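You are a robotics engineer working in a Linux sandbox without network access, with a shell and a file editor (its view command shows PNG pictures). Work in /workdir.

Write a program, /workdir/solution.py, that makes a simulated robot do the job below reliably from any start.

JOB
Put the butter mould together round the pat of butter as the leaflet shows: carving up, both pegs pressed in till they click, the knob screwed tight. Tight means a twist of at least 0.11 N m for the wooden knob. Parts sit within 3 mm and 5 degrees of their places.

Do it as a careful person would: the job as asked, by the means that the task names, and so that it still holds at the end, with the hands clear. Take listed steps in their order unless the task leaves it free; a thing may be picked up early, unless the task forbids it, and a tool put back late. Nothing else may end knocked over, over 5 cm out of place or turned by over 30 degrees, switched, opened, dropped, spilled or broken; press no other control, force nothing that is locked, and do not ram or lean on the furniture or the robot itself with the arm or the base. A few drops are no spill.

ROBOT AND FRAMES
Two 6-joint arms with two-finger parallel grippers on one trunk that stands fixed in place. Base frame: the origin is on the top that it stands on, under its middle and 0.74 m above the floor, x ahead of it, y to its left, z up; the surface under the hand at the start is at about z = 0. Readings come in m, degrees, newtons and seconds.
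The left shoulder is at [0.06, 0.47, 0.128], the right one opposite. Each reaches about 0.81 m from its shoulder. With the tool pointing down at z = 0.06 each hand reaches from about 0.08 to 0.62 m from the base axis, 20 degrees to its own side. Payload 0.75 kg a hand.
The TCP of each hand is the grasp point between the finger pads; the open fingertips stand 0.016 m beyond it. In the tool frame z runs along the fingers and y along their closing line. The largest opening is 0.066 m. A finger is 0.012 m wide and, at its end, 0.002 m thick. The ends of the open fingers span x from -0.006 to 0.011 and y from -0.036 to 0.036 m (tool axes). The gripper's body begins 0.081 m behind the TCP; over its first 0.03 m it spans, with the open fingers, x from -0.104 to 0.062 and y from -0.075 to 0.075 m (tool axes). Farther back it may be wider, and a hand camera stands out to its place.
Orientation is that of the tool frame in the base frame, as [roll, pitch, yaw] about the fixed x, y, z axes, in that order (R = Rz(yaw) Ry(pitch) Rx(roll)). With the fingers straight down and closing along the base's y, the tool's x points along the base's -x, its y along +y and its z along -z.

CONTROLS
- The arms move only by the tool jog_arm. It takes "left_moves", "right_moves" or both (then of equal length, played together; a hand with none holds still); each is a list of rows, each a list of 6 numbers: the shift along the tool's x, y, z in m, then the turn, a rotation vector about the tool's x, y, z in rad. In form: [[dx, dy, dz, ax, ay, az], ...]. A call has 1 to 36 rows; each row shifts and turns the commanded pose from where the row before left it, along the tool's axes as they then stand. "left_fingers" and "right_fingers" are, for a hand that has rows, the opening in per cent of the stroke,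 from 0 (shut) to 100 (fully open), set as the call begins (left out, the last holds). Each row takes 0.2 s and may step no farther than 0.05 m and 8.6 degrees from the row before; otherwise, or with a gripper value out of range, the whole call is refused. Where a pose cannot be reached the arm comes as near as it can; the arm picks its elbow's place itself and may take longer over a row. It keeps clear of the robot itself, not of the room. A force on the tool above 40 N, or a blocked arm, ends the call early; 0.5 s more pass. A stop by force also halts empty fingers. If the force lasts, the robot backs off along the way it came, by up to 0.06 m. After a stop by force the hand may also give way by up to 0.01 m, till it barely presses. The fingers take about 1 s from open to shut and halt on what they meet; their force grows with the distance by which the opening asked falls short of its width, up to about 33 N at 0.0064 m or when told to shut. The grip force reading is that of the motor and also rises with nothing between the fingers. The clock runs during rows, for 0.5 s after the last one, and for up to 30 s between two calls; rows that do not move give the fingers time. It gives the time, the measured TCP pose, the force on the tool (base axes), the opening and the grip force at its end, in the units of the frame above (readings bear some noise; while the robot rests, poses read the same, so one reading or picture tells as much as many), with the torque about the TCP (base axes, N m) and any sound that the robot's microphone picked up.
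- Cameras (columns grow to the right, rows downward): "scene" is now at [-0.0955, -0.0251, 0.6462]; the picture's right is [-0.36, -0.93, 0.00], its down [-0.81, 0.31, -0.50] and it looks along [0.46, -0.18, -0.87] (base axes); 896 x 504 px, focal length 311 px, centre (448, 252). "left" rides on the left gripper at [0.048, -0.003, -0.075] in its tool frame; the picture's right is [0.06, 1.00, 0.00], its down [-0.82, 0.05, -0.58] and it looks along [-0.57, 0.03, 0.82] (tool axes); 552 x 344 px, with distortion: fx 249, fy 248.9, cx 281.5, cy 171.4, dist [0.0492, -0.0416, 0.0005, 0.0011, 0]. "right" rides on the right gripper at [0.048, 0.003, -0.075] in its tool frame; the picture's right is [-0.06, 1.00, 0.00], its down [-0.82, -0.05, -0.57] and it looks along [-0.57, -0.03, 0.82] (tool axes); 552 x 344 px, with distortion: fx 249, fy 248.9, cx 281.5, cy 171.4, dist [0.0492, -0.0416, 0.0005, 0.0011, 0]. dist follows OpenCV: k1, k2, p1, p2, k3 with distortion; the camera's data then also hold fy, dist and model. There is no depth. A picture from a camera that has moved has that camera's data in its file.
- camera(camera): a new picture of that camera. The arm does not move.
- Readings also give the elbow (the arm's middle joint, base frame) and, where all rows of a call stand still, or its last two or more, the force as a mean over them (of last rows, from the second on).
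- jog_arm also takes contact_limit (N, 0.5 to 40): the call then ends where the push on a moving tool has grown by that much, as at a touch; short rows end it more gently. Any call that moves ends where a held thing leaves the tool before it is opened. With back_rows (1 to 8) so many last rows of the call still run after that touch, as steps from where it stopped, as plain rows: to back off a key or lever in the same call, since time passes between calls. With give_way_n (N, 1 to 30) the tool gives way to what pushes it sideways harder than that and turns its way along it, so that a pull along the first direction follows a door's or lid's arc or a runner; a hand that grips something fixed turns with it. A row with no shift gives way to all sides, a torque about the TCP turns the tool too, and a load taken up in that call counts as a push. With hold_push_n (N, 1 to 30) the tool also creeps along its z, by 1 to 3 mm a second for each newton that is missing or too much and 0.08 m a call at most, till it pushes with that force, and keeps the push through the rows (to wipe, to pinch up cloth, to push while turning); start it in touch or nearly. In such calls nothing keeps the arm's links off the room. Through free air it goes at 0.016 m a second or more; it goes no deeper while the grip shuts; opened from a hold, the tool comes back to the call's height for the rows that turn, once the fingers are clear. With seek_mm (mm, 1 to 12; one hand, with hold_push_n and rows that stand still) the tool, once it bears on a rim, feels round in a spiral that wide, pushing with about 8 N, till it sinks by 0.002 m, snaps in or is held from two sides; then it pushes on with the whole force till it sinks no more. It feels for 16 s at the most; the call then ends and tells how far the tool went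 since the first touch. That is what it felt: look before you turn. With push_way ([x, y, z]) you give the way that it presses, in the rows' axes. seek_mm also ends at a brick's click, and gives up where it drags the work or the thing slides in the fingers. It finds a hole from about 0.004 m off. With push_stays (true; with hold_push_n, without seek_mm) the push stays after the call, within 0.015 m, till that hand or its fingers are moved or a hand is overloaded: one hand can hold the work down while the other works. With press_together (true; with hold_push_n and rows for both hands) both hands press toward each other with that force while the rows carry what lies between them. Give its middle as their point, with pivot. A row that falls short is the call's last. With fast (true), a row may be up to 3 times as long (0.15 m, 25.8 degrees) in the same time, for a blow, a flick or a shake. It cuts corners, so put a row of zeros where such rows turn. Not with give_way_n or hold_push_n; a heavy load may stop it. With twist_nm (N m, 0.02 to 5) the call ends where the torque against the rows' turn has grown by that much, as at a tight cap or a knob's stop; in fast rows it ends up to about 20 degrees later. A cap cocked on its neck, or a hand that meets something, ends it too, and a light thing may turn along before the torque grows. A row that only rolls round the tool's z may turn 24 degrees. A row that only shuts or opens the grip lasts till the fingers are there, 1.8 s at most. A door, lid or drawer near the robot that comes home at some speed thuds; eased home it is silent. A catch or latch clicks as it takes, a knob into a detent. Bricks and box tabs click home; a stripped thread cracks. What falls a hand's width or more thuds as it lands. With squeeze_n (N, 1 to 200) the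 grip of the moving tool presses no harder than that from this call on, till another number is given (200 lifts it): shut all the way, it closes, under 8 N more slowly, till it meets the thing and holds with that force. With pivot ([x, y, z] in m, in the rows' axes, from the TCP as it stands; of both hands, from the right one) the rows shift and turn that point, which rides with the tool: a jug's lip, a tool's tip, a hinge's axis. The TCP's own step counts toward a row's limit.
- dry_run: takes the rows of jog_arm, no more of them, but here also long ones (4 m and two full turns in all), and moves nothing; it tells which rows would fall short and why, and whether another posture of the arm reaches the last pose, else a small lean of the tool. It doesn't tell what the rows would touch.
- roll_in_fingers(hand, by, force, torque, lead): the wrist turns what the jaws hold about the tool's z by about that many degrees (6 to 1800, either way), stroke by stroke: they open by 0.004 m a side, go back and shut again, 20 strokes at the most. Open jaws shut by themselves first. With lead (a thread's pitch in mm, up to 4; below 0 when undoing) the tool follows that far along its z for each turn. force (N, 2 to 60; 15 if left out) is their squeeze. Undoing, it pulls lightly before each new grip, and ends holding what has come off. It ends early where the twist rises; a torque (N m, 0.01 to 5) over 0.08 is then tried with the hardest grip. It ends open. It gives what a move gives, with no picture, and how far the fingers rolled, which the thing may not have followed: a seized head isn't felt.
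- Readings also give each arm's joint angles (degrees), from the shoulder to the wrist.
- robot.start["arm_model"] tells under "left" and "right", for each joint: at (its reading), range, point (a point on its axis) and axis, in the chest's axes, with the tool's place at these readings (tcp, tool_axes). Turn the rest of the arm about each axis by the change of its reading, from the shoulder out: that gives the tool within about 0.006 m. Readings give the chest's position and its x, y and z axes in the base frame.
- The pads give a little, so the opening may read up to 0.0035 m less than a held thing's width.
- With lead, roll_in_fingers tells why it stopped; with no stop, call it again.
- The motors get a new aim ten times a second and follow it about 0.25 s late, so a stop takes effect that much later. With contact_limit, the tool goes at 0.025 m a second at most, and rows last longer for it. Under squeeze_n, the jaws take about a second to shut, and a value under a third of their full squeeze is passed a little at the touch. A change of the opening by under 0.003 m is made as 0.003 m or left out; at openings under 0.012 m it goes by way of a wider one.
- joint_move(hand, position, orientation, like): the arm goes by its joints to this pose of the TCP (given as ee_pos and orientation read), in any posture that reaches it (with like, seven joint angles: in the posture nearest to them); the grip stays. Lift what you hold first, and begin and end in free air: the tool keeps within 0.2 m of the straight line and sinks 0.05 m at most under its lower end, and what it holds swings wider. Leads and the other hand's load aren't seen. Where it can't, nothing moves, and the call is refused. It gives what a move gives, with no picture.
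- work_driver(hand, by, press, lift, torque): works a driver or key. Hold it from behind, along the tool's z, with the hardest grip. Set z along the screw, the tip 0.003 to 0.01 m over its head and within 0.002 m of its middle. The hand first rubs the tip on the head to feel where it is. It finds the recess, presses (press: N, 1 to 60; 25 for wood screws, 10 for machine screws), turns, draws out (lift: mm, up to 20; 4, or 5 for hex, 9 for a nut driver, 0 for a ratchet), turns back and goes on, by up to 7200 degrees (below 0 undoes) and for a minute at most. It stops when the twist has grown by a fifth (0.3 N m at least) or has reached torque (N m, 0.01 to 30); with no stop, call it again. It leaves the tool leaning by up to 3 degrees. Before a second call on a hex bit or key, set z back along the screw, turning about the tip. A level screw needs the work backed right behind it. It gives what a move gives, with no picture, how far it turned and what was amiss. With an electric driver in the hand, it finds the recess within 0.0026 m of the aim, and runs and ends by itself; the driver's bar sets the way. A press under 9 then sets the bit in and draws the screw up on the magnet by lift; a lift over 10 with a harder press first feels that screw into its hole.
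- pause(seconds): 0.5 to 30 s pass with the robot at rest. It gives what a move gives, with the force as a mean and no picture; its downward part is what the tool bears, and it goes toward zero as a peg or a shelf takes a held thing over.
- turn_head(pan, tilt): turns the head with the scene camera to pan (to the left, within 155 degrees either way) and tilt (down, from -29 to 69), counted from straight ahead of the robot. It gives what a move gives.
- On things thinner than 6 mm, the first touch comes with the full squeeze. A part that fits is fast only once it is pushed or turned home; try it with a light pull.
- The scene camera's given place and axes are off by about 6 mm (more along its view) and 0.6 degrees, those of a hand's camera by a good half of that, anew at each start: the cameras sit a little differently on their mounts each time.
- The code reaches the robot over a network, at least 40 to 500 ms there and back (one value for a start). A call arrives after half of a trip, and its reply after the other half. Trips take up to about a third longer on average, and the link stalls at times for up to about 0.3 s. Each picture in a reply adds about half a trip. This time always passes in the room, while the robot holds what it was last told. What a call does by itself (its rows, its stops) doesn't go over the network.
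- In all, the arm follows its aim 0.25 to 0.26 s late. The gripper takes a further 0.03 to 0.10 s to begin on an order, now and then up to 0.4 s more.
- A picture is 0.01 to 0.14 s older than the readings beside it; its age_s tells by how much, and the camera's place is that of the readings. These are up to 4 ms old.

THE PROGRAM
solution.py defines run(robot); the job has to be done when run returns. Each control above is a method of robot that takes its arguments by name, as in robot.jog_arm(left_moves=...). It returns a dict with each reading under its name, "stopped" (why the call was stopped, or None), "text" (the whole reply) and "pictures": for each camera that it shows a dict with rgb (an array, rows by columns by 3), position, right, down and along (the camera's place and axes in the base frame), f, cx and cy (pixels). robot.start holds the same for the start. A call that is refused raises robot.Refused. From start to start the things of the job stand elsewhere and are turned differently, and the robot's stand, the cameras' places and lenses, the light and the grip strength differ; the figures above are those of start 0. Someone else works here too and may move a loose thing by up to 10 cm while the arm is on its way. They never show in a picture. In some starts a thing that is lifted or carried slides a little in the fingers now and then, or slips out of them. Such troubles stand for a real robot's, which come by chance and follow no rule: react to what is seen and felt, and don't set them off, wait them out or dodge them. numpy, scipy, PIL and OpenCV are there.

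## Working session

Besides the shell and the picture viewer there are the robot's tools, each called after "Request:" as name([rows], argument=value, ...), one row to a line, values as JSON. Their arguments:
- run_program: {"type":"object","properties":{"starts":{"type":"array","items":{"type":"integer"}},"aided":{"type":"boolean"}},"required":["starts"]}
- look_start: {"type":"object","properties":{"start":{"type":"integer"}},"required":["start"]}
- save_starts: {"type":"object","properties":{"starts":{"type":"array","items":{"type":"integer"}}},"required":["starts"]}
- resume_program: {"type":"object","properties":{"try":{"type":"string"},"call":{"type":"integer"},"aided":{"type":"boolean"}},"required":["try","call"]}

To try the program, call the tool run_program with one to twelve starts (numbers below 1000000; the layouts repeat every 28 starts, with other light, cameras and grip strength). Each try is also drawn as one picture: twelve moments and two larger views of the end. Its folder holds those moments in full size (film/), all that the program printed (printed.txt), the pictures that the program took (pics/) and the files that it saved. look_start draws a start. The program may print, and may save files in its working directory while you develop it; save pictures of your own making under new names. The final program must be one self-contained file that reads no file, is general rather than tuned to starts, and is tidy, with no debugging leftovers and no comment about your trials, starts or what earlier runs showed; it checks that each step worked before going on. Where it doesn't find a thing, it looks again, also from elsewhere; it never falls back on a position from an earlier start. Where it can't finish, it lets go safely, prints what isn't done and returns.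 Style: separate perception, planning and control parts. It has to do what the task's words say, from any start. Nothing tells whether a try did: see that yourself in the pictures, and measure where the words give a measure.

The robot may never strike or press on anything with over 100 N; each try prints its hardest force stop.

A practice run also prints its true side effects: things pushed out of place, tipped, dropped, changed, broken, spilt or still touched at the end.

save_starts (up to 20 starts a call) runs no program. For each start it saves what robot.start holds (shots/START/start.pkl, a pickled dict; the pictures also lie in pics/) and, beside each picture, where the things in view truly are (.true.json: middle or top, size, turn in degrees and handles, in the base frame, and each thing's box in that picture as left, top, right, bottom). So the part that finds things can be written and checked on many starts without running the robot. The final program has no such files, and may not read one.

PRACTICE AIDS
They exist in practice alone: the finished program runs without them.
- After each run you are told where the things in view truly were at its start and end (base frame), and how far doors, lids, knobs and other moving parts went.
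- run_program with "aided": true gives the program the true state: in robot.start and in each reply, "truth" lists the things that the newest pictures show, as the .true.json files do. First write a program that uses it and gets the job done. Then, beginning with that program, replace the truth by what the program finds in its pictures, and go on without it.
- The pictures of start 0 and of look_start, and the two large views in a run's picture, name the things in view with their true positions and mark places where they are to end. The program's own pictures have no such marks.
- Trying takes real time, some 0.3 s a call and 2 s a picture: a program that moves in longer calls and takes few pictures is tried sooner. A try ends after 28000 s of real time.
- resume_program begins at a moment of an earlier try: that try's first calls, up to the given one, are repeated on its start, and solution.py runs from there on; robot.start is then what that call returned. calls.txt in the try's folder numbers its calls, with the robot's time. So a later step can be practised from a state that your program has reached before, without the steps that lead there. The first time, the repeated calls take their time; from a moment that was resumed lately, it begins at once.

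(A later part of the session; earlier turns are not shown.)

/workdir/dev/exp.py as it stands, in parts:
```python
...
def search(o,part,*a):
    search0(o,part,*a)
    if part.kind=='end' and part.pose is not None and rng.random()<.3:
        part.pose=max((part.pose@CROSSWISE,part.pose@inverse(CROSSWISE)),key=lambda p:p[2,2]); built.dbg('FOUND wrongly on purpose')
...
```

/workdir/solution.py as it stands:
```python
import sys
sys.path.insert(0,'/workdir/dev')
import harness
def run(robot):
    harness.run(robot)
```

Request:
run_program(starts=[190,192,194,195,196,197,198,199,200,201,202,203])

```text
start 190: the program ran to its end; ended at 1793 s after 945 calls; force stops 0; side effects: none; picture: runs/067_start190/film.png
truly, at the start (base frame, m): butter mould base middle [0.312, -0.037, 0.022], turned 93.0 degrees; carved print block middle [0.201, 0.162, 0.012], turned -91.0 degrees; butter pat middle [0.364, 0.155, 0.034], turned -68.0 degrees; grooved side board middle [0.423, -0.295, 0.052], turned -90.0 degrees; grooved side board middle [0.487, -0.295, 0.052], turned -90.0 degrees; end board middle [0.295, -0.221, 0.043], turned -90.0 degrees; end board middle [0.295, -0.269, 0.043], turned -90.0 degrees; clamp yoke middle [0.202, -0.217, 0.017], turned 164.0 degrees; clamp yoke middle [0.214, -0.451, 0.008], turned -158.0 degrees; press plate middle [0.48, 0.14, 0.022], turned -90.0 degrees; locking peg middle [0.465, -0.032, 0.06], turned -90.0 degrees; locking peg middle [0.465, -0.088, 0.06], turned -90.0 degrees; wooden knob middle [0.306, 0.327, 0.028], turned 86.0 degrees; work board middle [0.38, -0.06, 0.024], turned -90.0 degrees; butter mould leaflet middle [0.645, 0.21, 0.133], turned -90.0 degrees
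truly, at the end (base frame, m): butter mould base middle [0.312, -0.037, 0.022], turned 93.0 degrees; grooved side board middle [0.275, -0.039, 0.058], turned -88.0 degrees; grooved side board middle [0.348, -0.036, 0.058], turned 92.0 degrees; end board middle [0.309, 0.017, 0.063], turned 92.0 degrees; end board middle [0.314, -0.092, 0.063], turned -88.0 degrees; clamp yoke middle [0.314, -0.11, 0.083], turned 92.0 degrees; clamp yoke middle [0.308, 0.035, 0.083], turned -88.0 degrees; press plate middle [0.311, -0.038, 0.09], turned 91.0 degrees; locking peg middle [0.308, 0.035, 0.068], turned -55.0 degrees; locking peg middle [0.315, -0.11, 0.068], turned -74.0 degrees; wooden knob middle [0.311, -0.038, 0.11], turned -69.0 degrees
Mishap: dropped on purpose.
Mishap: dropped on purpose.
Mishap: the end is held on its side.
ALL DONE
[last call 945 real 1966]

start 192: the program ran to its end; ended at 1858 s after 938 calls; force stops 0; side effects: none; picture: runs/067_start192/film.png
truly, at the start (base frame, m): butter mould base middle [0.315, 0.09, 0.022], turned -90.0 degrees; carved print block middle [0.217, 0.341, 0.016], turned -107.0 degrees; butter pat middle [0.528, 0.037, 0.032], turned 80.0 degrees; grooved side board middle [0.423, -0.145, 0.052], turned -90.0 degrees; grooved side board middle [0.487, -0.145, 0.052], turned -90.0 degrees; end board middle [0.295, -0.071, 0.043], turned -90.0 degrees; end board middle [0.295, -0.119, 0.043], turned -90.0 degrees; clamp yoke middle [0.191, 0.006, 0.017], turned 172.0 degrees; clamp yoke middle [0.28, -0.351, 0.008], turned 94.0 degrees; press plate middle [0.48, 0.29, 0.022], turned -90.0 degrees; locking peg middle [0.465, 0.118, 0.06], turned -90.0 degrees; locking peg middle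 [0.465, 0.062, 0.06], turned -90.0 degrees; wooden knob middle [0.358, 0.481, 0.028], turned 157.0 degrees; work board middle [0.38, 0.09, 0.024], turned -90.0 degrees; butter mould leaflet middle [0.645, 0.36, 0.133], turned -90.0 degrees
truly, at the end (base frame, m): butter mould base middle [0.316, 0.091, 0.022], turned -90.0 degrees; grooved side board middle [0.279, 0.091, 0.058], turned -91.0 degrees; grooved side board middle [0.352, 0.09, 0.058], turned 89.0 degrees; end board middle [0.316, 0.145, 0.063], turned -91.0 degrees; end board middle [0.315, 0.036, 0.063], turned -91.0 degrees; clamp yoke middle [0.316, 0.164, 0.083], turned -91.0 degrees; clamp yoke middle [0.314, 0.018, 0.083], turned -91.0 degrees; press plate middle [0.315, 0.091, 0.09], turned -92.0 degrees; locking peg middle [0.316, 0.164, 0.068], turned -140.0 degrees; locking peg middle [0.315, 0.018, 0.068], turned -102.0 degrees; wooden knob middle [0.315, 0.091, 0.11], turned 4.0 degrees; butter mould leaflet middle [0.645, 0.36, 0.133], turned -90.0 degrees
Mishap: the butter does not sit in its place.
Mishap: dropped on purpose.
Mishap: dropped on purpose.
ALL DONE
[last call 938 real 2131]

start 194: the program ran to its end; ended at 2948 s after 1361 calls; force stops 0; side effects: none; picture: runs/067_start194/film.png
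truly, at the start (base frame, m): butter mould base middle [0.259, 0.002, 0.022], turned -20.0 degrees; carved print block middle [0.191, 0.332, 0.018], turned -67.0 degrees; butter pat middle [0.329, 0.211, 0.034], turned -175.0 degrees; grooved side board middle [0.367, -0.195, 0.052], turned -90.0 degrees; grooved side board middle [0.431, -0.195, 0.052], turned -90.0 degrees; end board middle [0.239, -0.121, 0.043], turned -90.0 degrees; end board middle [0.239, -0.169, 0.043], turned -90.0 degrees; clamp yoke middle [0.149, -0.225, 0.023], turned 106.0 degrees; clamp yoke middle [0.22, -0.38, 0.023], turned -11.0 degrees; press plate middle [0.423, 0.24, 0.022], turned -90.0 degrees; locking peg middle [0.408, 0.068, 0.06], turned -90.0 degrees; locking peg middle [0.408, 0.012, 0.06], turned -90.0 degrees; wooden knob middle [0.288, 0.312, 0.028], turned -97.0 degrees; work board middle [0.323, 0.04, 0.024], turned -90.0 degrees; butter mould leaflet middle [0.599, 0.292, 0.133], turned -91.0 degrees
truly, at the end (base frame, m): butter mould base middle [0.267, -0.005, 0.022], turned -17.0 degrees; carved print block middle [0.267, -0.006, 0.034], turned -17.0 degrees; butter pat middle [0.268, -0.008, 0.06], turned 163.0 degrees; grooved side board middle [0.247, -0.076, 0.037], turned -19.0 degrees; grooved side board middle [0.278, 0.029, 0.058], turned 163.0 degrees; end board middle [0.214, 0.004, 0.063], turned -16.0 degrees; end board middle [0.317, -0.026, 0.063], turned 163.0 degrees; clamp yoke middle [0.199, 0.019, 0.07], turned 163.0 degrees; clamp yoke middle [0.339, -0.022, 0.07], turned 164.0 degrees; press plate middle [0.423, 0.24, 0.022], turned -90.0 degrees; locking peg middle [0.408, 0.068, 0.06], turned -90.0 degrees; locking peg middle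 [0.408, 0.012, 0.06], turned -90.0 degrees; wooden knob middle [0.288, 0.312, 0.028], turned -97.0 degrees; work board middle [0.323, 0.04, 0.024], turned -90.0 degrees; butter mould leaflet middle [0.599, 0.292, 0.133], turned -91.0 degrees
Mishap: dropped on purpose.
Mishap: dropped on purpose.
Mishap: dropped on purpose.
Mishap: the end is held on its side.
Mishap: dropped on purpose.
Mishap: dropped on purpose.
Mishap: the end has been knocked out of its place.
Mishap: something is in the way of the right arm.
Mishap: the yoke does not sit in its place.
Mishap: the yoke is not to be seen where it should be.
Mishap: the yoke does not sit in its place.
Mishap: the fingers did not close on the yoke as they should.
Mishap: the hands cannot bring the yoke to its place.
Mishap: the hands cannot bring the yoke to its place.
Mishap: the hands cannot bring the yoke to its place.
Mishap: the end does not sit in its place.
Mishap: the hands cannot bring the yoke to its place.
Mishap: the hands cannot bring the yoke to its place.
Mishap: the yoke does not sit in its place.
EXC Trouble('too many mishaps') ['persist:2789']
[last call 1361 real 2939]

start 195: the program ran to its end; ended at 1925 s after 904 calls; force stops 0; side effects: none; picture: runs/067_start195/film.png
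truly, at the start (base frame, m): butter mould base middle [0.315, -0.01, 0.022], turned -90.0 degrees; carved print block middle [0.197, 0.017, 0.013], turned 97.0 degrees; butter pat middle [0.38, 0.19, 0.034], turned -90.0 degrees; grooved side board middle [0.423, -0.245, 0.052], turned -90.0 degrees; grooved side board middle [0.487, -0.245, 0.052], turned -90.0 degrees; end board middle [0.295, -0.171, 0.043], turned -90.0 degrees; end board middle [0.295, -0.219, 0.043], turned -90.0 degrees; clamp yoke middle [0.209, -0.204, 0.017], turned -177.0 degrees; clamp yoke middle [0.221, -0.348, 0.023], turned 11.0 degrees; press plate middle [0.493, 0.165, 0.022], turned 75.0 degrees; locking peg middle [0.465, 0.018, 0.06], turned -90.0 degrees; locking peg middle [0.465, -0.038, 0.06], turned -90.0 degrees; wooden knob middle [0.401, 0.337, 0.028], turned -45.0 degrees; work board middle [0.38, -0.01, 0.024], turned -90.0 degrees; butter mould leaflet middle [0.645, 0.26, 0.133], turned -90.0 degrees
truly, at the end (base frame, m): butter mould base middle [0.315, -0.011, 0.022], turned -90.0 degrees; grooved side board middle [0.278, -0.01, 0.058], turned -91.0 degrees; grooved side board middle [0.351, -0.011, 0.058], turned 89.0 degrees; end board middle [0.315, 0.043, 0.063], turned -90.0 degrees; end board middle [0.314, -0.065, 0.063], turned -91.0 degrees; clamp yoke middle [0.314, -0.084, 0.083], turned 89.0 degrees; clamp yoke middle [0.315, 0.062, 0.083], turned 89.0 degrees; press plate middle [0.314, -0.011, 0.09], turned 88.0 degrees; locking peg middle [0.315, 0.063, 0.068], turned -102.0 degrees; locking peg middle [0.314, -0.084, 0.068], turned -78.0 degrees; wooden knob middle [0.314, -0.011, 0.11], turned -144.0 degrees; butter mould leaflet middle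 [0.645, 0.26, 0.133], turned -90.0 degrees
Mishap: dropped on purpose.
Mishap: dropped on purpose.
ALL DONE
[last call 904 real 2135]

start 196: the program ran to its end; ended at 1781 s after 875 calls; force stops 0; side effects: none; picture: runs/067_start196/film.png
truly, at the start (base frame, m): butter mould base middle [0.315, -0.06, 0.022], turned -90.0 degrees; carved print block middle [0.235, 0.264, 0.018], turned 169.0 degrees; butter pat middle [0.385, 0.116, 0.034], turned 1.0 degrees; grooved side board middle [0.423, -0.295, 0.052], turned -90.0 degrees; grooved side board middle [0.487, -0.295, 0.052], turned -90.0 degrees; end board middle [0.295, -0.221, 0.043], turned -90.0 degrees; end board middle [0.295, -0.269, 0.043], turned -90.0 degrees; clamp yoke middle [0.19, -0.256, 0.023], turned 128.0 degrees; clamp yoke middle [0.272, -0.431, 0.029], turned 172.0 degrees; press plate middle [0.48, 0.14, 0.022], turned -90.0 degrees; locking peg middle [0.465, -0.032, 0.06], turned -90.0 degrees; locking peg middle [0.465, -0.088, 0.06], turned -90.0 degrees; wooden knob middle [0.401, 0.306, 0.028], turned -9.0 degrees; work board middle [0.38, -0.06, 0.024], turned -90.0 degrees; butter mould leaflet middle [0.645, 0.21, 0.133], turned -90.0 degrees
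truly, at the end (base frame, m): butter mould base middle [0.313, -0.056, 0.022], turned -90.0 degrees; grooved side board middle [0.277, -0.056, 0.058], turned -90.0 degrees; grooved side board middle [0.349, -0.056, 0.058], turned 90.0 degrees; end board middle [0.313, -0.002, 0.063], turned -90.0 degrees; end board middle [0.313, -0.11, 0.063], turned -90.0 degrees; clamp yoke middle [0.313, -0.129, 0.083], turned 90.0 degrees; clamp yoke middle [0.314, 0.017, 0.083], turned 90.0 degrees; press plate middle [0.313, -0.056, 0.09], turned -92.0 degrees; locking peg middle [0.313, 0.016, 0.068], turned -79.0 degrees; locking peg middle [0.313, -0.13, 0.068], turned -77.0 degrees; wooden knob middle [0.313, -0.056, 0.11], turned -177.0 degrees
Mishap: dropped on purpose.
Mishap: dropped on purpose.
ALL DONE
[last call 875 real 1965]

start 197: the program ran to its end; ended at 1635 s after 777 calls; force stops 0; side effects: none; picture: runs/067_start197/film.png
truly, at the start (base frame, m): butter mould base middle [0.265, -0.01, 0.022], turned -90.0 degrees; carved print block middle [0.188, 0.228, 0.018], turned -118.0 degrees; butter pat middle [0.33, 0.19, 0.034], turned -90.0 degrees; grooved side board middle [0.373, -0.245, 0.052], turned -90.0 degrees; grooved side board middle [0.437, -0.245, 0.052], turned -90.0 degrees; end board middle [0.245, -0.171, 0.043], turned -90.0 degrees; end board middle [0.245, -0.219, 0.043], turned -90.0 degrees; clamp yoke middle [0.149, -0.163, 0.017], turned 167.0 degrees; clamp yoke middle [0.176, -0.302, 0.029], turned -177.0 degrees; press plate middle [0.43, 0.19, 0.022], turned -90.0 degrees; locking peg middle [0.415, 0.018, 0.06], turned -90.0 degrees; locking peg middle [0.415, -0.038, 0.06], turned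 -90.0 degrees; wooden knob middle [0.432, 0.296, 0.028], turned -85.0 degrees; work board middle [0.33, -0.01, 0.024], turned -90.0 degrees; butter mould leaflet middle [0.595, 0.26, 0.133], turned -90.0 degrees
truly, at the end (base frame, m): butter mould base middle [0.264, -0.009, 0.022], turned -90.0 degrees; grooved side board middle [0.228, -0.008, 0.058], turned -91.0 degrees; grooved side board middle [0.3, -0.009, 0.058], turned 89.0 degrees; end board middle [0.264, 0.046, 0.063], turned 89.0 degrees; end board middle [0.263, -0.063, 0.063], turned -90.0 degrees; clamp yoke middle [0.263, -0.081, 0.083], turned 89.0 degrees; clamp yoke middle [0.265, 0.065, 0.083], turned -91.0 degrees; press plate middle [0.264, -0.008, 0.09], turned -92.0 degrees; locking peg middle [0.264, 0.065, 0.068], turned -101.0 degrees; locking peg middle [0.264, -0.082, 0.068], turned -80.0 degrees; wooden knob middle [0.264, -0.008, 0.11], turned 163.0 degrees; butter mould leaflet middle [0.595, 0.26, 0.133], turned -90.0 degrees
Mishap: dropped on purpose.
Mishap: the end is held on its side.
ALL DONE
[last call 777 real 1834]

start 198: the program ran to its end; ended at 2256 s after 1130 calls; force stops 0; side effects: none; picture: runs/067_start198/film.png
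truly, at the start (base frame, m): butter mould base middle [0.255, 0.034, 0.022], turned -90.0 degrees; carved print block middle [0.212, 0.266, 0.018], turned 29.0 degrees; butter pat middle [0.383, -0.053, 0.032], turned -15.0 degrees; grooved side board middle [0.363, -0.201, 0.052], turned -90.0 degrees; grooved side board middle [0.427, -0.201, 0.052], turned -90.0 degrees; end board middle [0.235, -0.127, 0.043], turned -90.0 degrees; end board middle [0.235, -0.175, 0.043], turned -90.0 degrees; clamp yoke middle [0.138, -0.03, 0.023], turned -137.0 degrees; clamp yoke middle [0.123, -0.195, 0.023], turned 53.0 degrees; press plate middle [0.336, 0.238, 0.024], turned 53.0 degrees; locking peg middle [0.405, 0.062, 0.06], turned -90.0 degrees; locking peg middle [0.405, 0.006, 0.06], turned -90.0 degrees; wooden knob middle [0.405, 0.362, 0.028], turned -38.0 degrees; work board middle [0.32, 0.034, 0.024], turned -90.0 degrees; butter mould leaflet middle [0.601, 0.306, 0.133], turned -90.0 degrees
truly, at the end (base frame, m): butter mould base middle [0.261, 0.03, 0.022], turned -91.0 degrees; grooved side board middle [0.225, 0.031, 0.058], turned -91.0 degrees; grooved side board middle [0.297, 0.029, 0.058], turned 89.0 degrees; end board middle [0.262, 0.084, 0.063], turned -91.0 degrees; end board middle [0.261, -0.024, 0.063], turned 89.0 degrees; clamp yoke middle [0.262, 0.103, 0.083], turned -91.0 degrees; clamp yoke middle [0.26, -0.043, 0.083], turned -91.0 degrees; press plate middle [0.261, 0.031, 0.09], turned 88.0 degrees; locking peg middle [0.262, 0.103, 0.068], turned -61.0 degrees; locking peg middle [0.26, -0.043, 0.068], turned -84.0 degrees; wooden knob middle [0.261, 0.031, 0.11], turned -142.0 degrees; butter mould leaflet middle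 [0.601, 0.306, 0.133], turned -90.0 degrees
Mishap: the right arm was stopped: stopped in row 22 (right hand): the held thing left the tool; the commanded pose is now the measured one.
Mishap: dropped on purpose.
Mishap: the end does not sit in its place.
Mishap: the end is held on its side.
Mishap: dropped on purpose.
Mishap: the end cannot be passed on.
Mishap: dropped on purpose.
ALL DONE
[last call 1130 real 2462]

start 199: the program ran to its end; ended at 1700 s after 899 calls; force stops 0; side effects: none; picture: runs/067_start199/film.png
truly, at the start (base frame, m): butter mould base middle [0.31, 0.021, 0.022], turned -90.0 degrees; carved print block middle [0.179, 0.133, 0.013], turned 8.0 degrees; butter pat middle [0.376, 0.221, 0.034], turned -90.0 degrees; grooved side board middle [0.417, -0.214, 0.052], turned -90.0 degrees; grooved side board middle [0.481, -0.214, 0.052], turned -90.0 degrees; end board middle [0.289, -0.14, 0.043], turned -90.0 degrees; end board middle [0.289, -0.188, 0.043], turned -90.0 degrees; clamp yoke middle [0.236, -0.385, 0.017], turned -121.0 degrees; clamp yoke middle [0.195, -0.191, 0.017], turned 164.0 degrees; press plate middle [0.48, 0.107, 0.022], turned -4.0 degrees; locking peg middle [0.46, 0.049, 0.06], turned -90.0 degrees; locking peg middle [0.46, -0.007, 0.06], turned -90.0 degrees; wooden knob middle [0.44, 0.308, 0.028], turned 132.0 degrees; work board middle [0.375, 0.021, 0.024], turned -90.0 degrees; butter mould leaflet middle [0.654, 0.274, 0.133], turned -90.0 degrees
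truly, at the end (base frame, m): butter mould base middle [0.309, 0.022, 0.022], turned -90.0 degrees; grooved side board middle [0.272, 0.023, 0.058], turned -90.0 degrees; grooved side board middle [0.344, 0.022, 0.058], turned 90.0 degrees; end board middle [0.309, 0.077, 0.063], turned 90.0 degrees; end board middle [0.308, -0.032, 0.063], turned -90.0 degrees; clamp yoke middle [0.309, 0.095, 0.083], turned 90.0 degrees; clamp yoke middle [0.308, -0.05, 0.083], turned 90.0 degrees; press plate middle [0.308, 0.022, 0.09], turned 89.0 degrees; locking peg middle [0.309, 0.095, 0.068], turned -64.0 degrees; locking peg middle [0.308, -0.05, 0.068], turned -123.0 degrees; wooden knob middle [0.308, 0.022, 0.11], turned 22.0 degrees; butter mould leaflet middle [0.654, 0.274, 0.133], turned -90.0 degrees
Mishap: dropped on purpose.
Mishap: dropped on purpose.
Mishap: the end is held on its side.
ALL DONE
[last call 899 real 1981]

start 200: the program ran to its end; ended at 2547 s after 1055 calls; force stops 0; side effects: none; picture: runs/067_start200/film.png
truly, at the start (base frame, m): butter mould base middle [0.315, -0.06, 0.022], turned -90.0 degrees; carved print block middle [0.233, 0.151, 0.018], turned -23.0 degrees; butter pat middle [0.401, 0.119, 0.034], turned 77.0 degrees; grooved side board middle [0.423, -0.295, 0.052], turned -90.0 degrees; grooved side board middle [0.487, -0.295, 0.052], turned -90.0 degrees; end board middle [0.295, -0.221, 0.043], turned -90.0 degrees; end board middle [0.295, -0.269, 0.043], turned -90.0 degrees; clamp yoke middle [0.243, -0.416, 0.029], turned -175.0 degrees; clamp yoke middle [0.189, -0.23, 0.017], turned -12.0 degrees; press plate middle [0.48, 0.14, 0.022], turned -90.0 degrees; locking peg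 middle [0.465, -0.032, 0.06], turned -90.0 degrees; locking peg middle [0.465, -0.088, 0.06], turned -90.0 degrees; wooden knob middle [0.402, 0.325, 0.028], turned 92.0 degrees; work board middle [0.38, -0.06, 0.024], turned -90.0 degrees; butter mould leaflet middle [0.645, 0.21, 0.133], turned -90.0 degrees
truly, at the end (base frame, m): butter mould base middle [0.313, -0.062, 0.022], turned -90.0 degrees; grooved side board middle [0.349, -0.063, 0.058], turned 89.0 degrees; grooved side board middle [0.277, -0.062, 0.058], turned -91.0 degrees; end board middle [0.313, -0.008, 0.063], turned -90.0 degrees; end board middle [0.312, -0.117, 0.063], turned -90.0 degrees; clamp yoke middle [0.314, 0.01, 0.083], turned 90.0 degrees; clamp yoke middle [0.312, -0.135, 0.083], turned -91.0 degrees; press plate middle [0.313, -0.063, 0.09], turned -92.0 degrees; locking peg middle [0.313, 0.011, 0.068], turned -139.0 degrees; locking peg middle [0.313, -0.135, 0.068], turned -91.0 degrees; wooden knob middle [0.313, -0.063, 0.11], turned -62.0 degrees
Mishap: dropped on purpose.
Mishap: the right arm was stopped: stopped in row 8 (right hand): the held thing left the tool; the commanded pose is now the measured one.
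Mishap: dropped on purpose.
Mishap: dropped on purpose.
Mishap: dropped on purpose.
Mishap: the left arm was stopped: stopped in row 4 (left hand): the held thing left the tool; the commanded pose is now the measured one.
Mishap: the plate had fallen on the mould, and has been pushed in.
ALL DONE
[last call 1055 real 2512]

start 201: the program ran to its end; ended at 2889 s after 1210 calls; force stops 0; side effects: none; picture: runs/067_start201/film.png
truly, at the start (base frame, m): butter mould base middle [0.315, -0.01, 0.022], turned -90.0 degrees; carved print block middle [0.217, 0.21, 0.017], turned -18.0 degrees; butter pat middle [0.397, 0.163, 0.034], turned 74.0 degrees; grooved side board middle [0.423, -0.245, 0.052], turned -90.0 degrees; grooved side board middle [0.487, -0.245, 0.052], turned -90.0 degrees; end board middle [0.295, -0.171, 0.043], turned -90.0 degrees; end board middle [0.295, -0.219, 0.043], turned -90.0 degrees; clamp yoke middle [0.3, -0.29, 0.029], turned -90.0 degrees; clamp yoke middle [0.185, -0.152, 0.017], turned 15.0 degrees; press plate middle [0.48, 0.19, 0.022], turned -90.0 degrees; locking peg middle [0.465, 0.018, 0.06], turned -90.0 degrees; locking peg middle [0.465, -0.038, 0.06], turned -90.0 degrees; wooden knob middle [0.428, 0.356, 0.028], turned 117.0 degrees; work board middle [0.38, -0.01, 0.024], turned -90.0 degrees; butter mould leaflet middle [0.645, 0.259, 0.133], turned -90.0 degrees
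truly, at the end (base frame, m): butter mould base middle [0.314, -0.011, 0.022], turned -90.0 degrees; grooved side board middle [0.278, -0.011, 0.058], turned -91.0 degrees; grooved side board middle [0.351, -0.012, 0.058], turned 89.0 degrees; end board middle [0.315, 0.043, 0.063], turned -90.0 degrees; end board middle [0.314, -0.065, 0.063], turned -90.0 degrees; clamp yoke middle [0.314, -0.084, 0.083], turned -91.0 degrees; clamp yoke middle [0.315, 0.062, 0.083], turned -91.0 degrees; press plate middle [0.314, -0.011, 0.09], turned -92.0 degrees; locking peg middle [0.315, 0.062, 0.068], turned -127.0 degrees; locking peg middle [0.314, -0.084, 0.068], turned -78.0 degrees; wooden knob middle [0.314, -0.011, 0.11], turned 166.0 degrees; butter mould leaflet middle [0.645, 0.259, 0.133], turned -90.0 degrees
Mishap: dropped on purpose.
Mishap: dropped on purpose.
Mishap: dropped on purpose.
Mishap: the end has been knocked out of its place.
Mishap: dropped on purpose.
Mishap: dropped on purpose.
Mishap: the knob is not where it was.
Mishap: the knob is not where it was.
ALL DONE
[last call 1210 real 2827]

start 202: the program ran to its end; ended at 1715 s after 891 calls; force stops 0; side effects: none; picture: runs/067_start202/film.png
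truly, at the start (base frame, m): butter mould base middle [0.265, -0.01, 0.022], turned -90.0 degrees; carved print block middle [0.188, 0.206, 0.018], turned 42.0 degrees; butter pat middle [0.342, 0.169, 0.034], turned -108.0 degrees; grooved side board middle [0.373, -0.245, 0.052], turned -90.0 degrees; grooved side board middle [0.437, -0.245, 0.052], turned -90.0 degrees; end board middle [0.245, -0.171, 0.043], turned -90.0 degrees; end board middle [0.245, -0.219, 0.043], turned -90.0 degrees; clamp yoke middle [0.156, -0.316, 0.017], turned -12.0 degrees; clamp yoke middle [0.25, -0.345, 0.029], turned -90.0 degrees; press plate middle [0.43, 0.19, 0.022], turned -90.0 degrees; locking peg middle [0.415, 0.018, 0.06], turned -90.0 degrees; locking peg middle [0.415, -0.038, 0.06], turned -90.0 degrees; wooden knob middle [0.298, 0.264, 0.028], turned 38.0 degrees; work board middle [0.33, -0.01, 0.024], turned -90.0 degrees; butter mould leaflet middle [0.595, 0.26, 0.133], turned -90.0 degrees
truly, at the end (base frame, m): butter mould base middle [0.265, -0.011, 0.022], turned -90.0 degrees; grooved side board middle [0.229, -0.011, 0.058], turned -91.0 degrees; grooved side board middle [0.301, -0.011, 0.058], turned 89.0 degrees; end board middle [0.265, 0.043, 0.063], turned -91.0 degrees; end board middle [0.264, -0.065, 0.063], turned -91.0 degrees; clamp yoke middle [0.264, -0.084, 0.083], turned -91.0 degrees; clamp yoke middle [0.266, 0.062, 0.083], turned -91.0 degrees; press plate middle [0.265, -0.011, 0.09], turned -92.0 degrees; locking peg middle [0.265, 0.063, 0.068], turned -101.0 degrees; locking peg middle [0.265, -0.084, 0.068], turned -79.0 degrees; wooden knob middle [0.265, -0.011, 0.11], turned -77.0 degrees; butter mould leaflet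 middle [0.595, 0.26, 0.133], turned -90.0 degrees
Mishap: dropped on purpose.
Mishap: dropped on purpose.
Mishap: the end is nowhere to be seen.
Mishap: the end is nowhere to be seen.
ALL DONE
[last call 891 real 2025]

start 203: the program ran to its end; ended at 1486 s after 794 calls; force stops 0; side effects: none; picture: runs/067_start203/film.png
truly, at the start (base frame, m): butter mould base middle [0.315, 0.04, 0.022], turned -90.0 degrees; carved print block middle [0.241, 0.383, 0.018], turned 127.0 degrees; butter pat middle [0.38, 0.24, 0.034], turned -90.0 degrees; grooved side board middle [0.423, -0.195, 0.052], turned -90.0 degrees; grooved side board middle [0.487, -0.195, 0.052], turned -90.0 degrees; end board middle [0.295, -0.121, 0.043], turned -90.0 degrees; end board middle [0.295, -0.169, 0.043], turned -90.0 degrees; clamp yoke middle [0.194, -0.23, 0.017], turned 15.0 degrees; clamp yoke middle [0.217, -0.325, 0.023], turned 107.0 degrees; press plate middle [0.479, 0.147, 0.022], turned -135.0 degrees; locking peg middle [0.465, 0.068, 0.06], turned -90.0 degrees; locking peg middle [0.465, 0.012, 0.06], turned -90.0 degrees; wooden knob middle [0.331, 0.44, 0.028], turned -79.0 degrees; work board middle [0.38, 0.04, 0.024], turned -90.0 degrees; butter mould leaflet middle [0.645, 0.31, 0.133], turned -90.0 degrees
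truly, at the end (base frame, m): butter mould base middle [0.314, 0.042, 0.022], turned -90.0 degrees; carved print block middle [0.313, 0.042, 0.034], turned 90.0 degrees; grooved side board middle [0.277, 0.042, 0.058], turned -90.0 degrees; grooved side board middle [0.349, 0.042, 0.058], turned 90.0 degrees; end board middle [0.313, 0.097, 0.063], turned 90.0 degrees; end board middle [0.313, -0.012, 0.063], turned -90.0 degrees; clamp yoke middle [0.313, 0.115, 0.083], turned 90.0 degrees; clamp yoke middle [0.313, -0.031, 0.083], turned 90.0 degrees; press plate middle [0.313, 0.043, 0.09], turned 89.0 degrees; locking peg middle [0.313, 0.115, 0.068], turned -81.0 degrees; locking peg middle [0.313, -0.031, 0.068], turned -99.0 degrees; wooden knob middle [0.313, 0.043, 0.11], turned 179.0 degrees; butter mould leaflet middle [0.645, 0.31, 0.133], turned -90.0 degrees
Mishap: dropped on purpose.
ALL DONE
[last call 794 real 1843]
```

```bash
cd /workdir; grep -E "MISHAP|EVENT|SEATED|ROUTE|FOUND|DROPPED|CROSS|\[ck" runs/067_start194/dbg.txt | cut -c1-200; grep -h CROSS runs/067_start*/dbg.txt | awk '{printf "%s ", $3}'
```

```text
51 [ck cal call 51 t=124 real 172 robot 60 cpu 29]
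53 ROUTE block 1.53 left -1.00 False
77 DROPPED block [261.24   0.81  69.35]
77 MISHAP dropped on purpose
106 FOUND block 0.7 [260.55  -1.11  42.99] [-0.  0.  1.]
106 ROUTE block 1.59 left -1.00 False
142 SEATED block [ 0.2  -0.09 -0.07 -0.01 -0.11  0.22] [0.32 0.28 0.18]
142 [ck s1 call 142 t=313 real 401 robot 161 cpu 72]
148 ROUTE butter 0.39 left -1.00 False
178 SEATED butter [ 0.33  0.66  0.36  0.67 -0.27 -0.33] [0.49 0.93 0.9 ]
178 [ck s2 call 178 t=371 real 462 robot 200 cpu 79]
184 ROUTE side 0.98 right -1.00 False
207 DROPPED side [240.48 -43.95 120.36]
207 MISHAP dropped on purpose
236 FOUND side 0.83 [222.57 -98.63  33.97] [-0.    1.   -0.08]
236 ROUTE side 20.31 right -0.64 left -0.94 False
272 SEATED butter [ 0.32 -0.72 -0.38  0.18  0.09  0.47] [0.54 1.11 0.54]
297 SEATED side [-0.17 -0.56 -0.49 -0.64 -0.01 -0.28] [0.2  0.99 0.58]
297 [ck s3 call 297 t=642 real 819 robot 373 cpu 144]
303 ROUTE side 23.64 right 0.00 left -0.94 False
358 SEATED side [-0.19  0.32 -0.26  0.1  -0.01  0.11] [0.21 0.49 0.29]
358 [ck s4 call 358 t=760 real 960 robot 467 cpu 160]
364 ROUTE end 0.57 right -1.00 False
386 DROPPED end [291.49 -13.11 181.16]
386 MISHAP dropped on purpose
416 FOUND end 0.87 [284.98  -4.46 147.53] [-0.43 -0.    0.9 ]
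416 FOUND wrongly on purpose
416 ROUTE end 3.92 left -0.87 False
437 SEATED side [-0.51 -0.07 -0.43 -0.04 -0.15 -0.03] [0.51 0.12 0.67]
445 SEATED side [ 0.13 -0.65 -0.7   0.31 -0.09  0.08] [0.14 0.77 0.87]
453 CROSSWISE 0.2
453 MISHAP the end is held on its side
457 ROUTE end 15.27 left 0.55 right -0.94 False
481 SEATED side [-0.23  0.67 -0.26  0.03  0.13 -0.13] [0.24 0.88 0.46]
489 SEATED side [ 0.22 -0.13  0.19 -0.26  0.02  0.06] [0.23 0.23 0.25]
497 CROSSWISE -0.21
517 SEATED end [ 0.15 -3.1  -1.11  0.61  0.72 -0.4 ] [0.4  3.13 1.53]
517 [ck s5 call 517 t=1092 real 1284 robot 690 cpu 206]
523 ROUTE end 0.59 right -1.00 False
546 DROPPED end [224.33  12.19 179.06]
546 MISHAP dropped on purpose
574 FOUND end 0.79 [212.88  24.1   98.14] [-1. -0.  0.]
574 ROUTE end 22.43 right 0.00 left -0.94 False
610 SEATED end [ 0.25  0.43 -0.73 -0.28  0.99  0.31] [0.44 0.45 0.96]
618 CROSSWISE -0.51
638 SEATED end [-0.88  1.77  0.11  0.37  0.17  0.34] [1.08 1.8  0.34]
638 [ck s6 call 638 t=1350 real 1544 robot 858 cpu 252]
644 ROUTE yoke 1.86 right -1.00 False
668 DROPPED yoke [190.9   21.57 143.66]
668 MISHAP dropped on purpose
697 FOUND yoke 0.78 [177.77  27.13  91.5 ] [-0.29  0.76  0.58]
697 ROUTE yoke 7.24 left -0.98 False
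718 SEATED end [ 0.39  0.61 -1.32  0.24  0.23 -1.09] [1.04 0.69 1.48]
726 SEATED end [ 0.49  0.02  5.39 -2.82  0.52 -0.51] [0.78 0.1  7.12]
730 SEATED end [ 0.65 -2.16  5.02 -0.49  0.58 -0.67] [1.06 2.21 5.36]
737 MISHAP the end has been knocked out of its place
768 FOUND yoke 0.83 [256.15 140.95  45.79] [-0.  0.  1.]
768 ROUTE end 1.09 right -1.00 False
787 CROSSWISE -0.24
821 MISHAP something is in the way of the right arm
825 ROUTE end 1.56 right -0.92 False
835 SEATED end [ 4.57 -6.09  5.64 -2.27 -0.49  2.08] [5.82 6.28 7.04]
839 SEATED end [-0.21 -0.24 -0.17  0.39 -0.05  0.51] [0.52 0.28 0.41]
845 CROSSWISE -0.23
866 SEATED end [ 0.94 -1.35 -1.99  0.77 -1.68  0.01] [0.95 1.36 2.57]
866 [ck s7 call 866 t=1838 real 2006 robot 1189 cpu 341]
872 ROUTE yoke 1.75 left -1.00 False
922 MISHAP the yoke does not sit in its place
931 ROUTE yoke 18.82 left -0.62 False
954 MISHAP the yoke is not to be seen where it should be
958 ROUTE yoke 15.12 left -0.23 right -1.00 False
983 SEATED end [ 0.36  0.77  0.81  0.07 -0.41  0.78] [0.84 0.83 0.88]
991 SEATED end [-0.25  0.64 -0.72 -0.19 -0.15 -0.04] [0.28 0.64 0.84]
1042 SEATED yoke [-0.67  1.09 -2.03 -0.49 -0.04  1.  ] [1.59 1.24 2.49]
1042 [ck s8 call 1042 t=2143 real 2290 robot 1418 cpu 393]
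1048 ROUTE yoke 3.26 right -0.98 False
1100 MISHAP the yoke does not sit in its place
1109 ROUTE yoke 9.58 right -1.00 False
1124 MISHAP the fingers did not close on the yoke as they should
1150 FOUND yoke 0.74 [333.8  -29.53  84.69] [0.01 0.44 0.9 ]
1150 ROUTE yoke 17.23 left -0.78 False
1153 MISHAP the hands cannot bring the yoke to its place
1178 FOUND yoke 0.74 [333.92 -29.54  84.64] [-0.   -0.44  0.9 ]
1178 ROUTE yoke 20.29 left -0.88 False
1181 ROUTE yoke 38.78 left -0.50 right -1.00 False
1184 MISHAP the hands cannot bring the yoke to its place
1209 FOUND yoke 0.73 [333.95 -29.56  84.75] [-0.   -0.44  0.9 ]
1209 ROUTE yoke 20.08 left -0.76 False
1212 MISHAP the hands cannot bring the yoke to its place
1226 MISHAP the end does not sit in its place
1251 FOUND yoke 0.72 [333.96 -29.39  84.69] [0.01 0.44 0.9 ]
1251 ROUTE yoke 18.85 left -0.78 False
1254 MISHAP the hands cannot bring the yoke to its place
1279 FOUND yoke 0.74 [334.06 -29.53  84.65] [-0.   -0.44  0.9 ]
1279 ROUTE yoke 22.31 left -0.88 False
1282 ROUTE yoke 24.84 left -0.71 False
1285 MISHAP the hands cannot bring the yoke to its place
1310 FOUND yoke 0.73 [333.94 -29.55  84.71] [0.   0.44 0.9 ]
1310 ROUTE yoke 20.67 left -0.78 False
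1361 MISHAP the yoke does not sit in its place
1361 [ck last call 1361 t=2947 real 2939 robot 1829 cpu 630]
-0.28 0.18 -0.31 -0.32 0.2 -0.21 -0.51 -0.24 -0.23 -0.21 -0.33 0.26 -0.39 -0.24 0.29 -0.39 -0.39 0.26 -0.39 -0.41 -0.33 -0.34 -0.31 -0.32 
```

View /workdir/runs/067_start194/film.png

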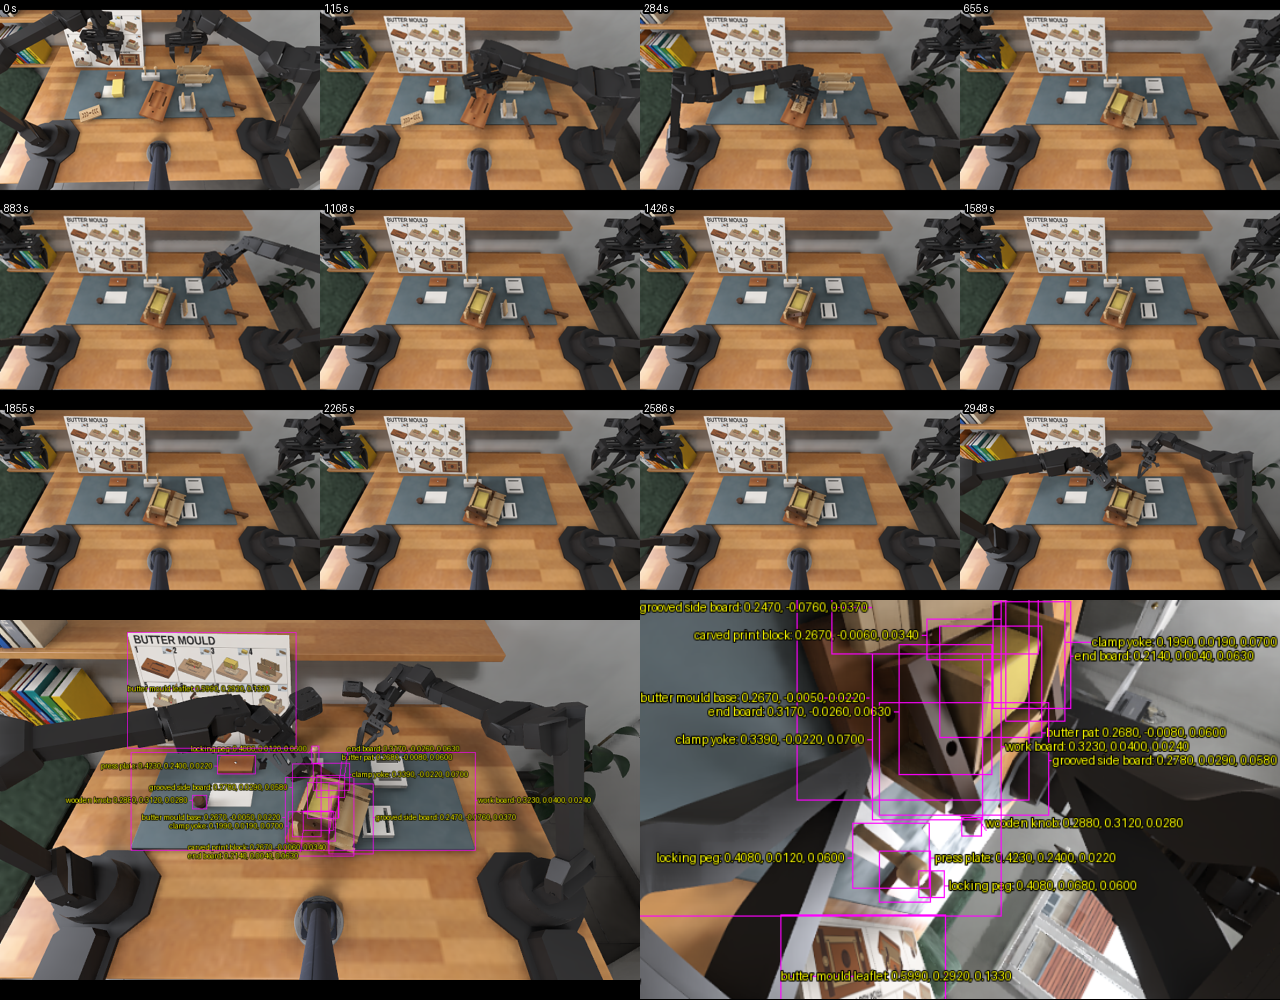

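```bash
cd /workdir && cat dev/build.py && python dev/build.py final && python -m py_compile solution.py && grep -n "dbg\|open(\|harness\|import " solution.py; wc solution.py; sed -n 1,40p solution.py
```

```text
import glob,sys,re
src=''.join(open(f).read() for f in sorted(glob.glob('/workdir/src/[a-z]_*.py')))
DBG='''
QUIET=[False]; OUT=[None]; CALL=[0]
def dbg(*a):
    if not QUIET[0]: print(CALL[0],*[round(float(x),2) if isinstance(x,(float,np.floating)) else x for x in a],file=OUT[0])
'''
open('/workdir/dev/built.py','w').write(src+DBG)
final=re.sub(r'(?m)^ *dbg\(.*\n','',src)
compile(src,'built','exec'); compile(final,'final','exec'); open('/workdir/dev/final.py','w').write(final)
if len(sys.argv)>1 and sys.argv[1]=='final': open('/workdir/solution.py','w').write(final)
else: open('/workdir/solution.py','w').write("import sys\nsys.path.insert(0,'/workdir/dev')\nimport harness\ndef run(robot):\n    harness.run(robot)\n")
6:import contextlib
7:import copy
8:import functools
9:import itertools
11:import cv2
12:import numpy as np
13:from scipy.ndimage import gaussian_filter, map_coordinates
14:from scipy.optimize import least_squares, linprog
15:from scipy.spatial import cKDTree
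16:from scipy.spatial.transform import Rotation
  2775  17373 142252 solution.py
"""Assembles the butter mould with two arms, as its leaflet shows.

The file has five parts: geometry, the models of the things, perception,
planning, and control. Poses are 4 x 4 matrices in the base frame, in metres.
"""
import contextlib
import copy
import functools
import itertools

import cv2
import numpy as np
from scipy.ndimage import gaussian_filter, map_coordinates
from scipy.optimize import least_squares, linprog
from scipy.spatial import cKDTree
from scipy.spatial.transform import Rotation

# ======================================================================
# Geometry
# ======================================================================

MM = 1e-3
DEG = np.pi / 180
EYE = np.eye(3)
X, Y, Z = EYE


class Trouble(Exception):
    """A step that did not work out."""


def turn(vector):
    return Rotation.from_rotvec(vector).as_matrix()


def turn_vector(rotation):
    return Rotation.from_matrix(rotation).as_rotvec()


def frame(rotation=EYE, position=(0, 0, 0)):
```

```bash
cd /workdir && cat > /tmp/t42.py <<'E'
import ast,re,collections
src=open('/workdir/solution.py').read(); t=ast.parse(src)
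for f in ast.walk(t):
    if isinstance(f,ast.FunctionDef):
        st={n.id for n in ast.walk(f) if isinstance(n,ast.Name) and isinstance(n.ctx,ast.Store)}|{a.arg for a in f.args.args}
        ld={n.id for n in ast.walk(f) if isinstance(n,ast.Name) and isinstance(n.ctx,ast.Load)}
        u=st-ld-{'_','self'}
        if u: print('unused local',f.name,u)
        if len(re.findall(r'\b'+f.name+r'\b',src))<2: print('unused fn',f.name)
sa=collections.Counter(); la=collections.Counter()
for n in ast.walk(t):
    if isinstance(n,ast.Attribute): (sa if isinstance(n.ctx,ast.Store) else la)[n.attr]+=1
print('attrs never read',[a for a in sa if not la[a]])
for i,l in enumerate(src.split('\n'),1):
    if re.search(r'(?i)\b(trial|try|tries|start \d|starts|run \d|earlier|debug|todo|seed|truth|practice|tuned|observed)\b',l) and ('#' in l or '"""' in l): print(i,l)
E
python /tmp/t42.py; grep -n "#" solution.py | grep -v "=====" | cut -c1-150
```

```text
unused fn __lt__
attrs never read ['force']
1254         """The likeliest spot for a lost part, of those where it has not yet been sought, and some poses to try."""
2477         """Starts the held knob on its stud, and pulls lightly to see the plate come along."""
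2740         """Does something; takes it up afresh after a mishap, and starts over at every third of the same sort."""
19:# Geometry
190:# Models of the things (millimetres; a part's origin is the middle of its top)
363:# What else is in the way: the leaflet (in the work board's frame), the table, the camera's pole and the arms' feet.
373:# Log red over green, log blue over green and log green, each against the work board's.
378:# Where the racks hold their parts, in the work board's frame.
383:# Where the parts belong, in the base's frame and in the leaflet's order, and the turns that leave each as it is.
390:# The later parts that keep a seated part from being knocked out of its place.
393:# An end board is nearly square, and easily taken for one that is turned on to its side like this.
396:# The ways in which a loose part may lie.
400:# The room that a lost part may take up round the spot where it is sought, and the work board in tiles.
406:# The edges of a finger that its camera sees, from the finger's inner face.
444:# Perception
447:# How many pixels a whole edge may be seen off its true place.
1194:    # The least merit of a part found in a survey; the least quality of a fit that is believed, of one that shows
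1195:    # its thing to be there, and of one that does so where nothing else is expected.
1198:    # The least quality of a fit of the mould whose boards stand square.
1209:    # ---- the whole table
1284:    # ---- one part
1320:    # ---- a part and the mould
1391:# Planning
1394:# Ways to grip: a point on the surface, the way in, the closing line, the width, how deep the
1395:# fingertips go, how far the grip may shift along the edge and in what steps, and the largest lean.
1409:# The boxes by which a part that has come to lie awkwardly may be gripped from any side.
1457:# The openings on each part's way into its seat: the height over the seat at which the part meets the rim, how
1458:# deep it then goes, its corner, its lean, the corner's inset from the walls and how far beyond them it is aimed.
1471:# How far above its seat a part is clear of the mould, and how much higher it waits.
1475:# How far a part rises out of its rack, and how far above its seat it is let go.
1479:# How far a seated part's upper corners may be seen off their places; the grooves hide those of an end.
1483:# How much more the butter may be off, if laying it down again does no better.
1486:# Where the shut fingertips begin and end each push along the mould's rim, in the base's frame.
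1490:# How far the hand turns either way from the middle of a screwing stroke, in degrees.
1493:# The tool's rotation with the fingers straight down, closing along y.
1498:# How far a hand's camera looks aside from the fingers' line to see just past their tips.
1706:    # ---- paths
1814:    # ---- grasps
1912:    # ---- routes
1997:# Control
2000:# The fingers' squeeze in newtons: on butter, on the knob, and their hardest.
2003:# The twist in newton metres at which the knob is seated, and that which it must have taken, with a margin.
2010:    # How far each joint sags and how far its friction holds it back: by itself, and for a metre of lever.
2013:    # How far each joint gives for a newton metre.
2015:    # Which way round the robot counts each joint.
2616:    # How many steps are taken at the most, and how often each is attempted.
2619:    # Tilt, lean and spin of the hand for the views that calibrate an arm.
```

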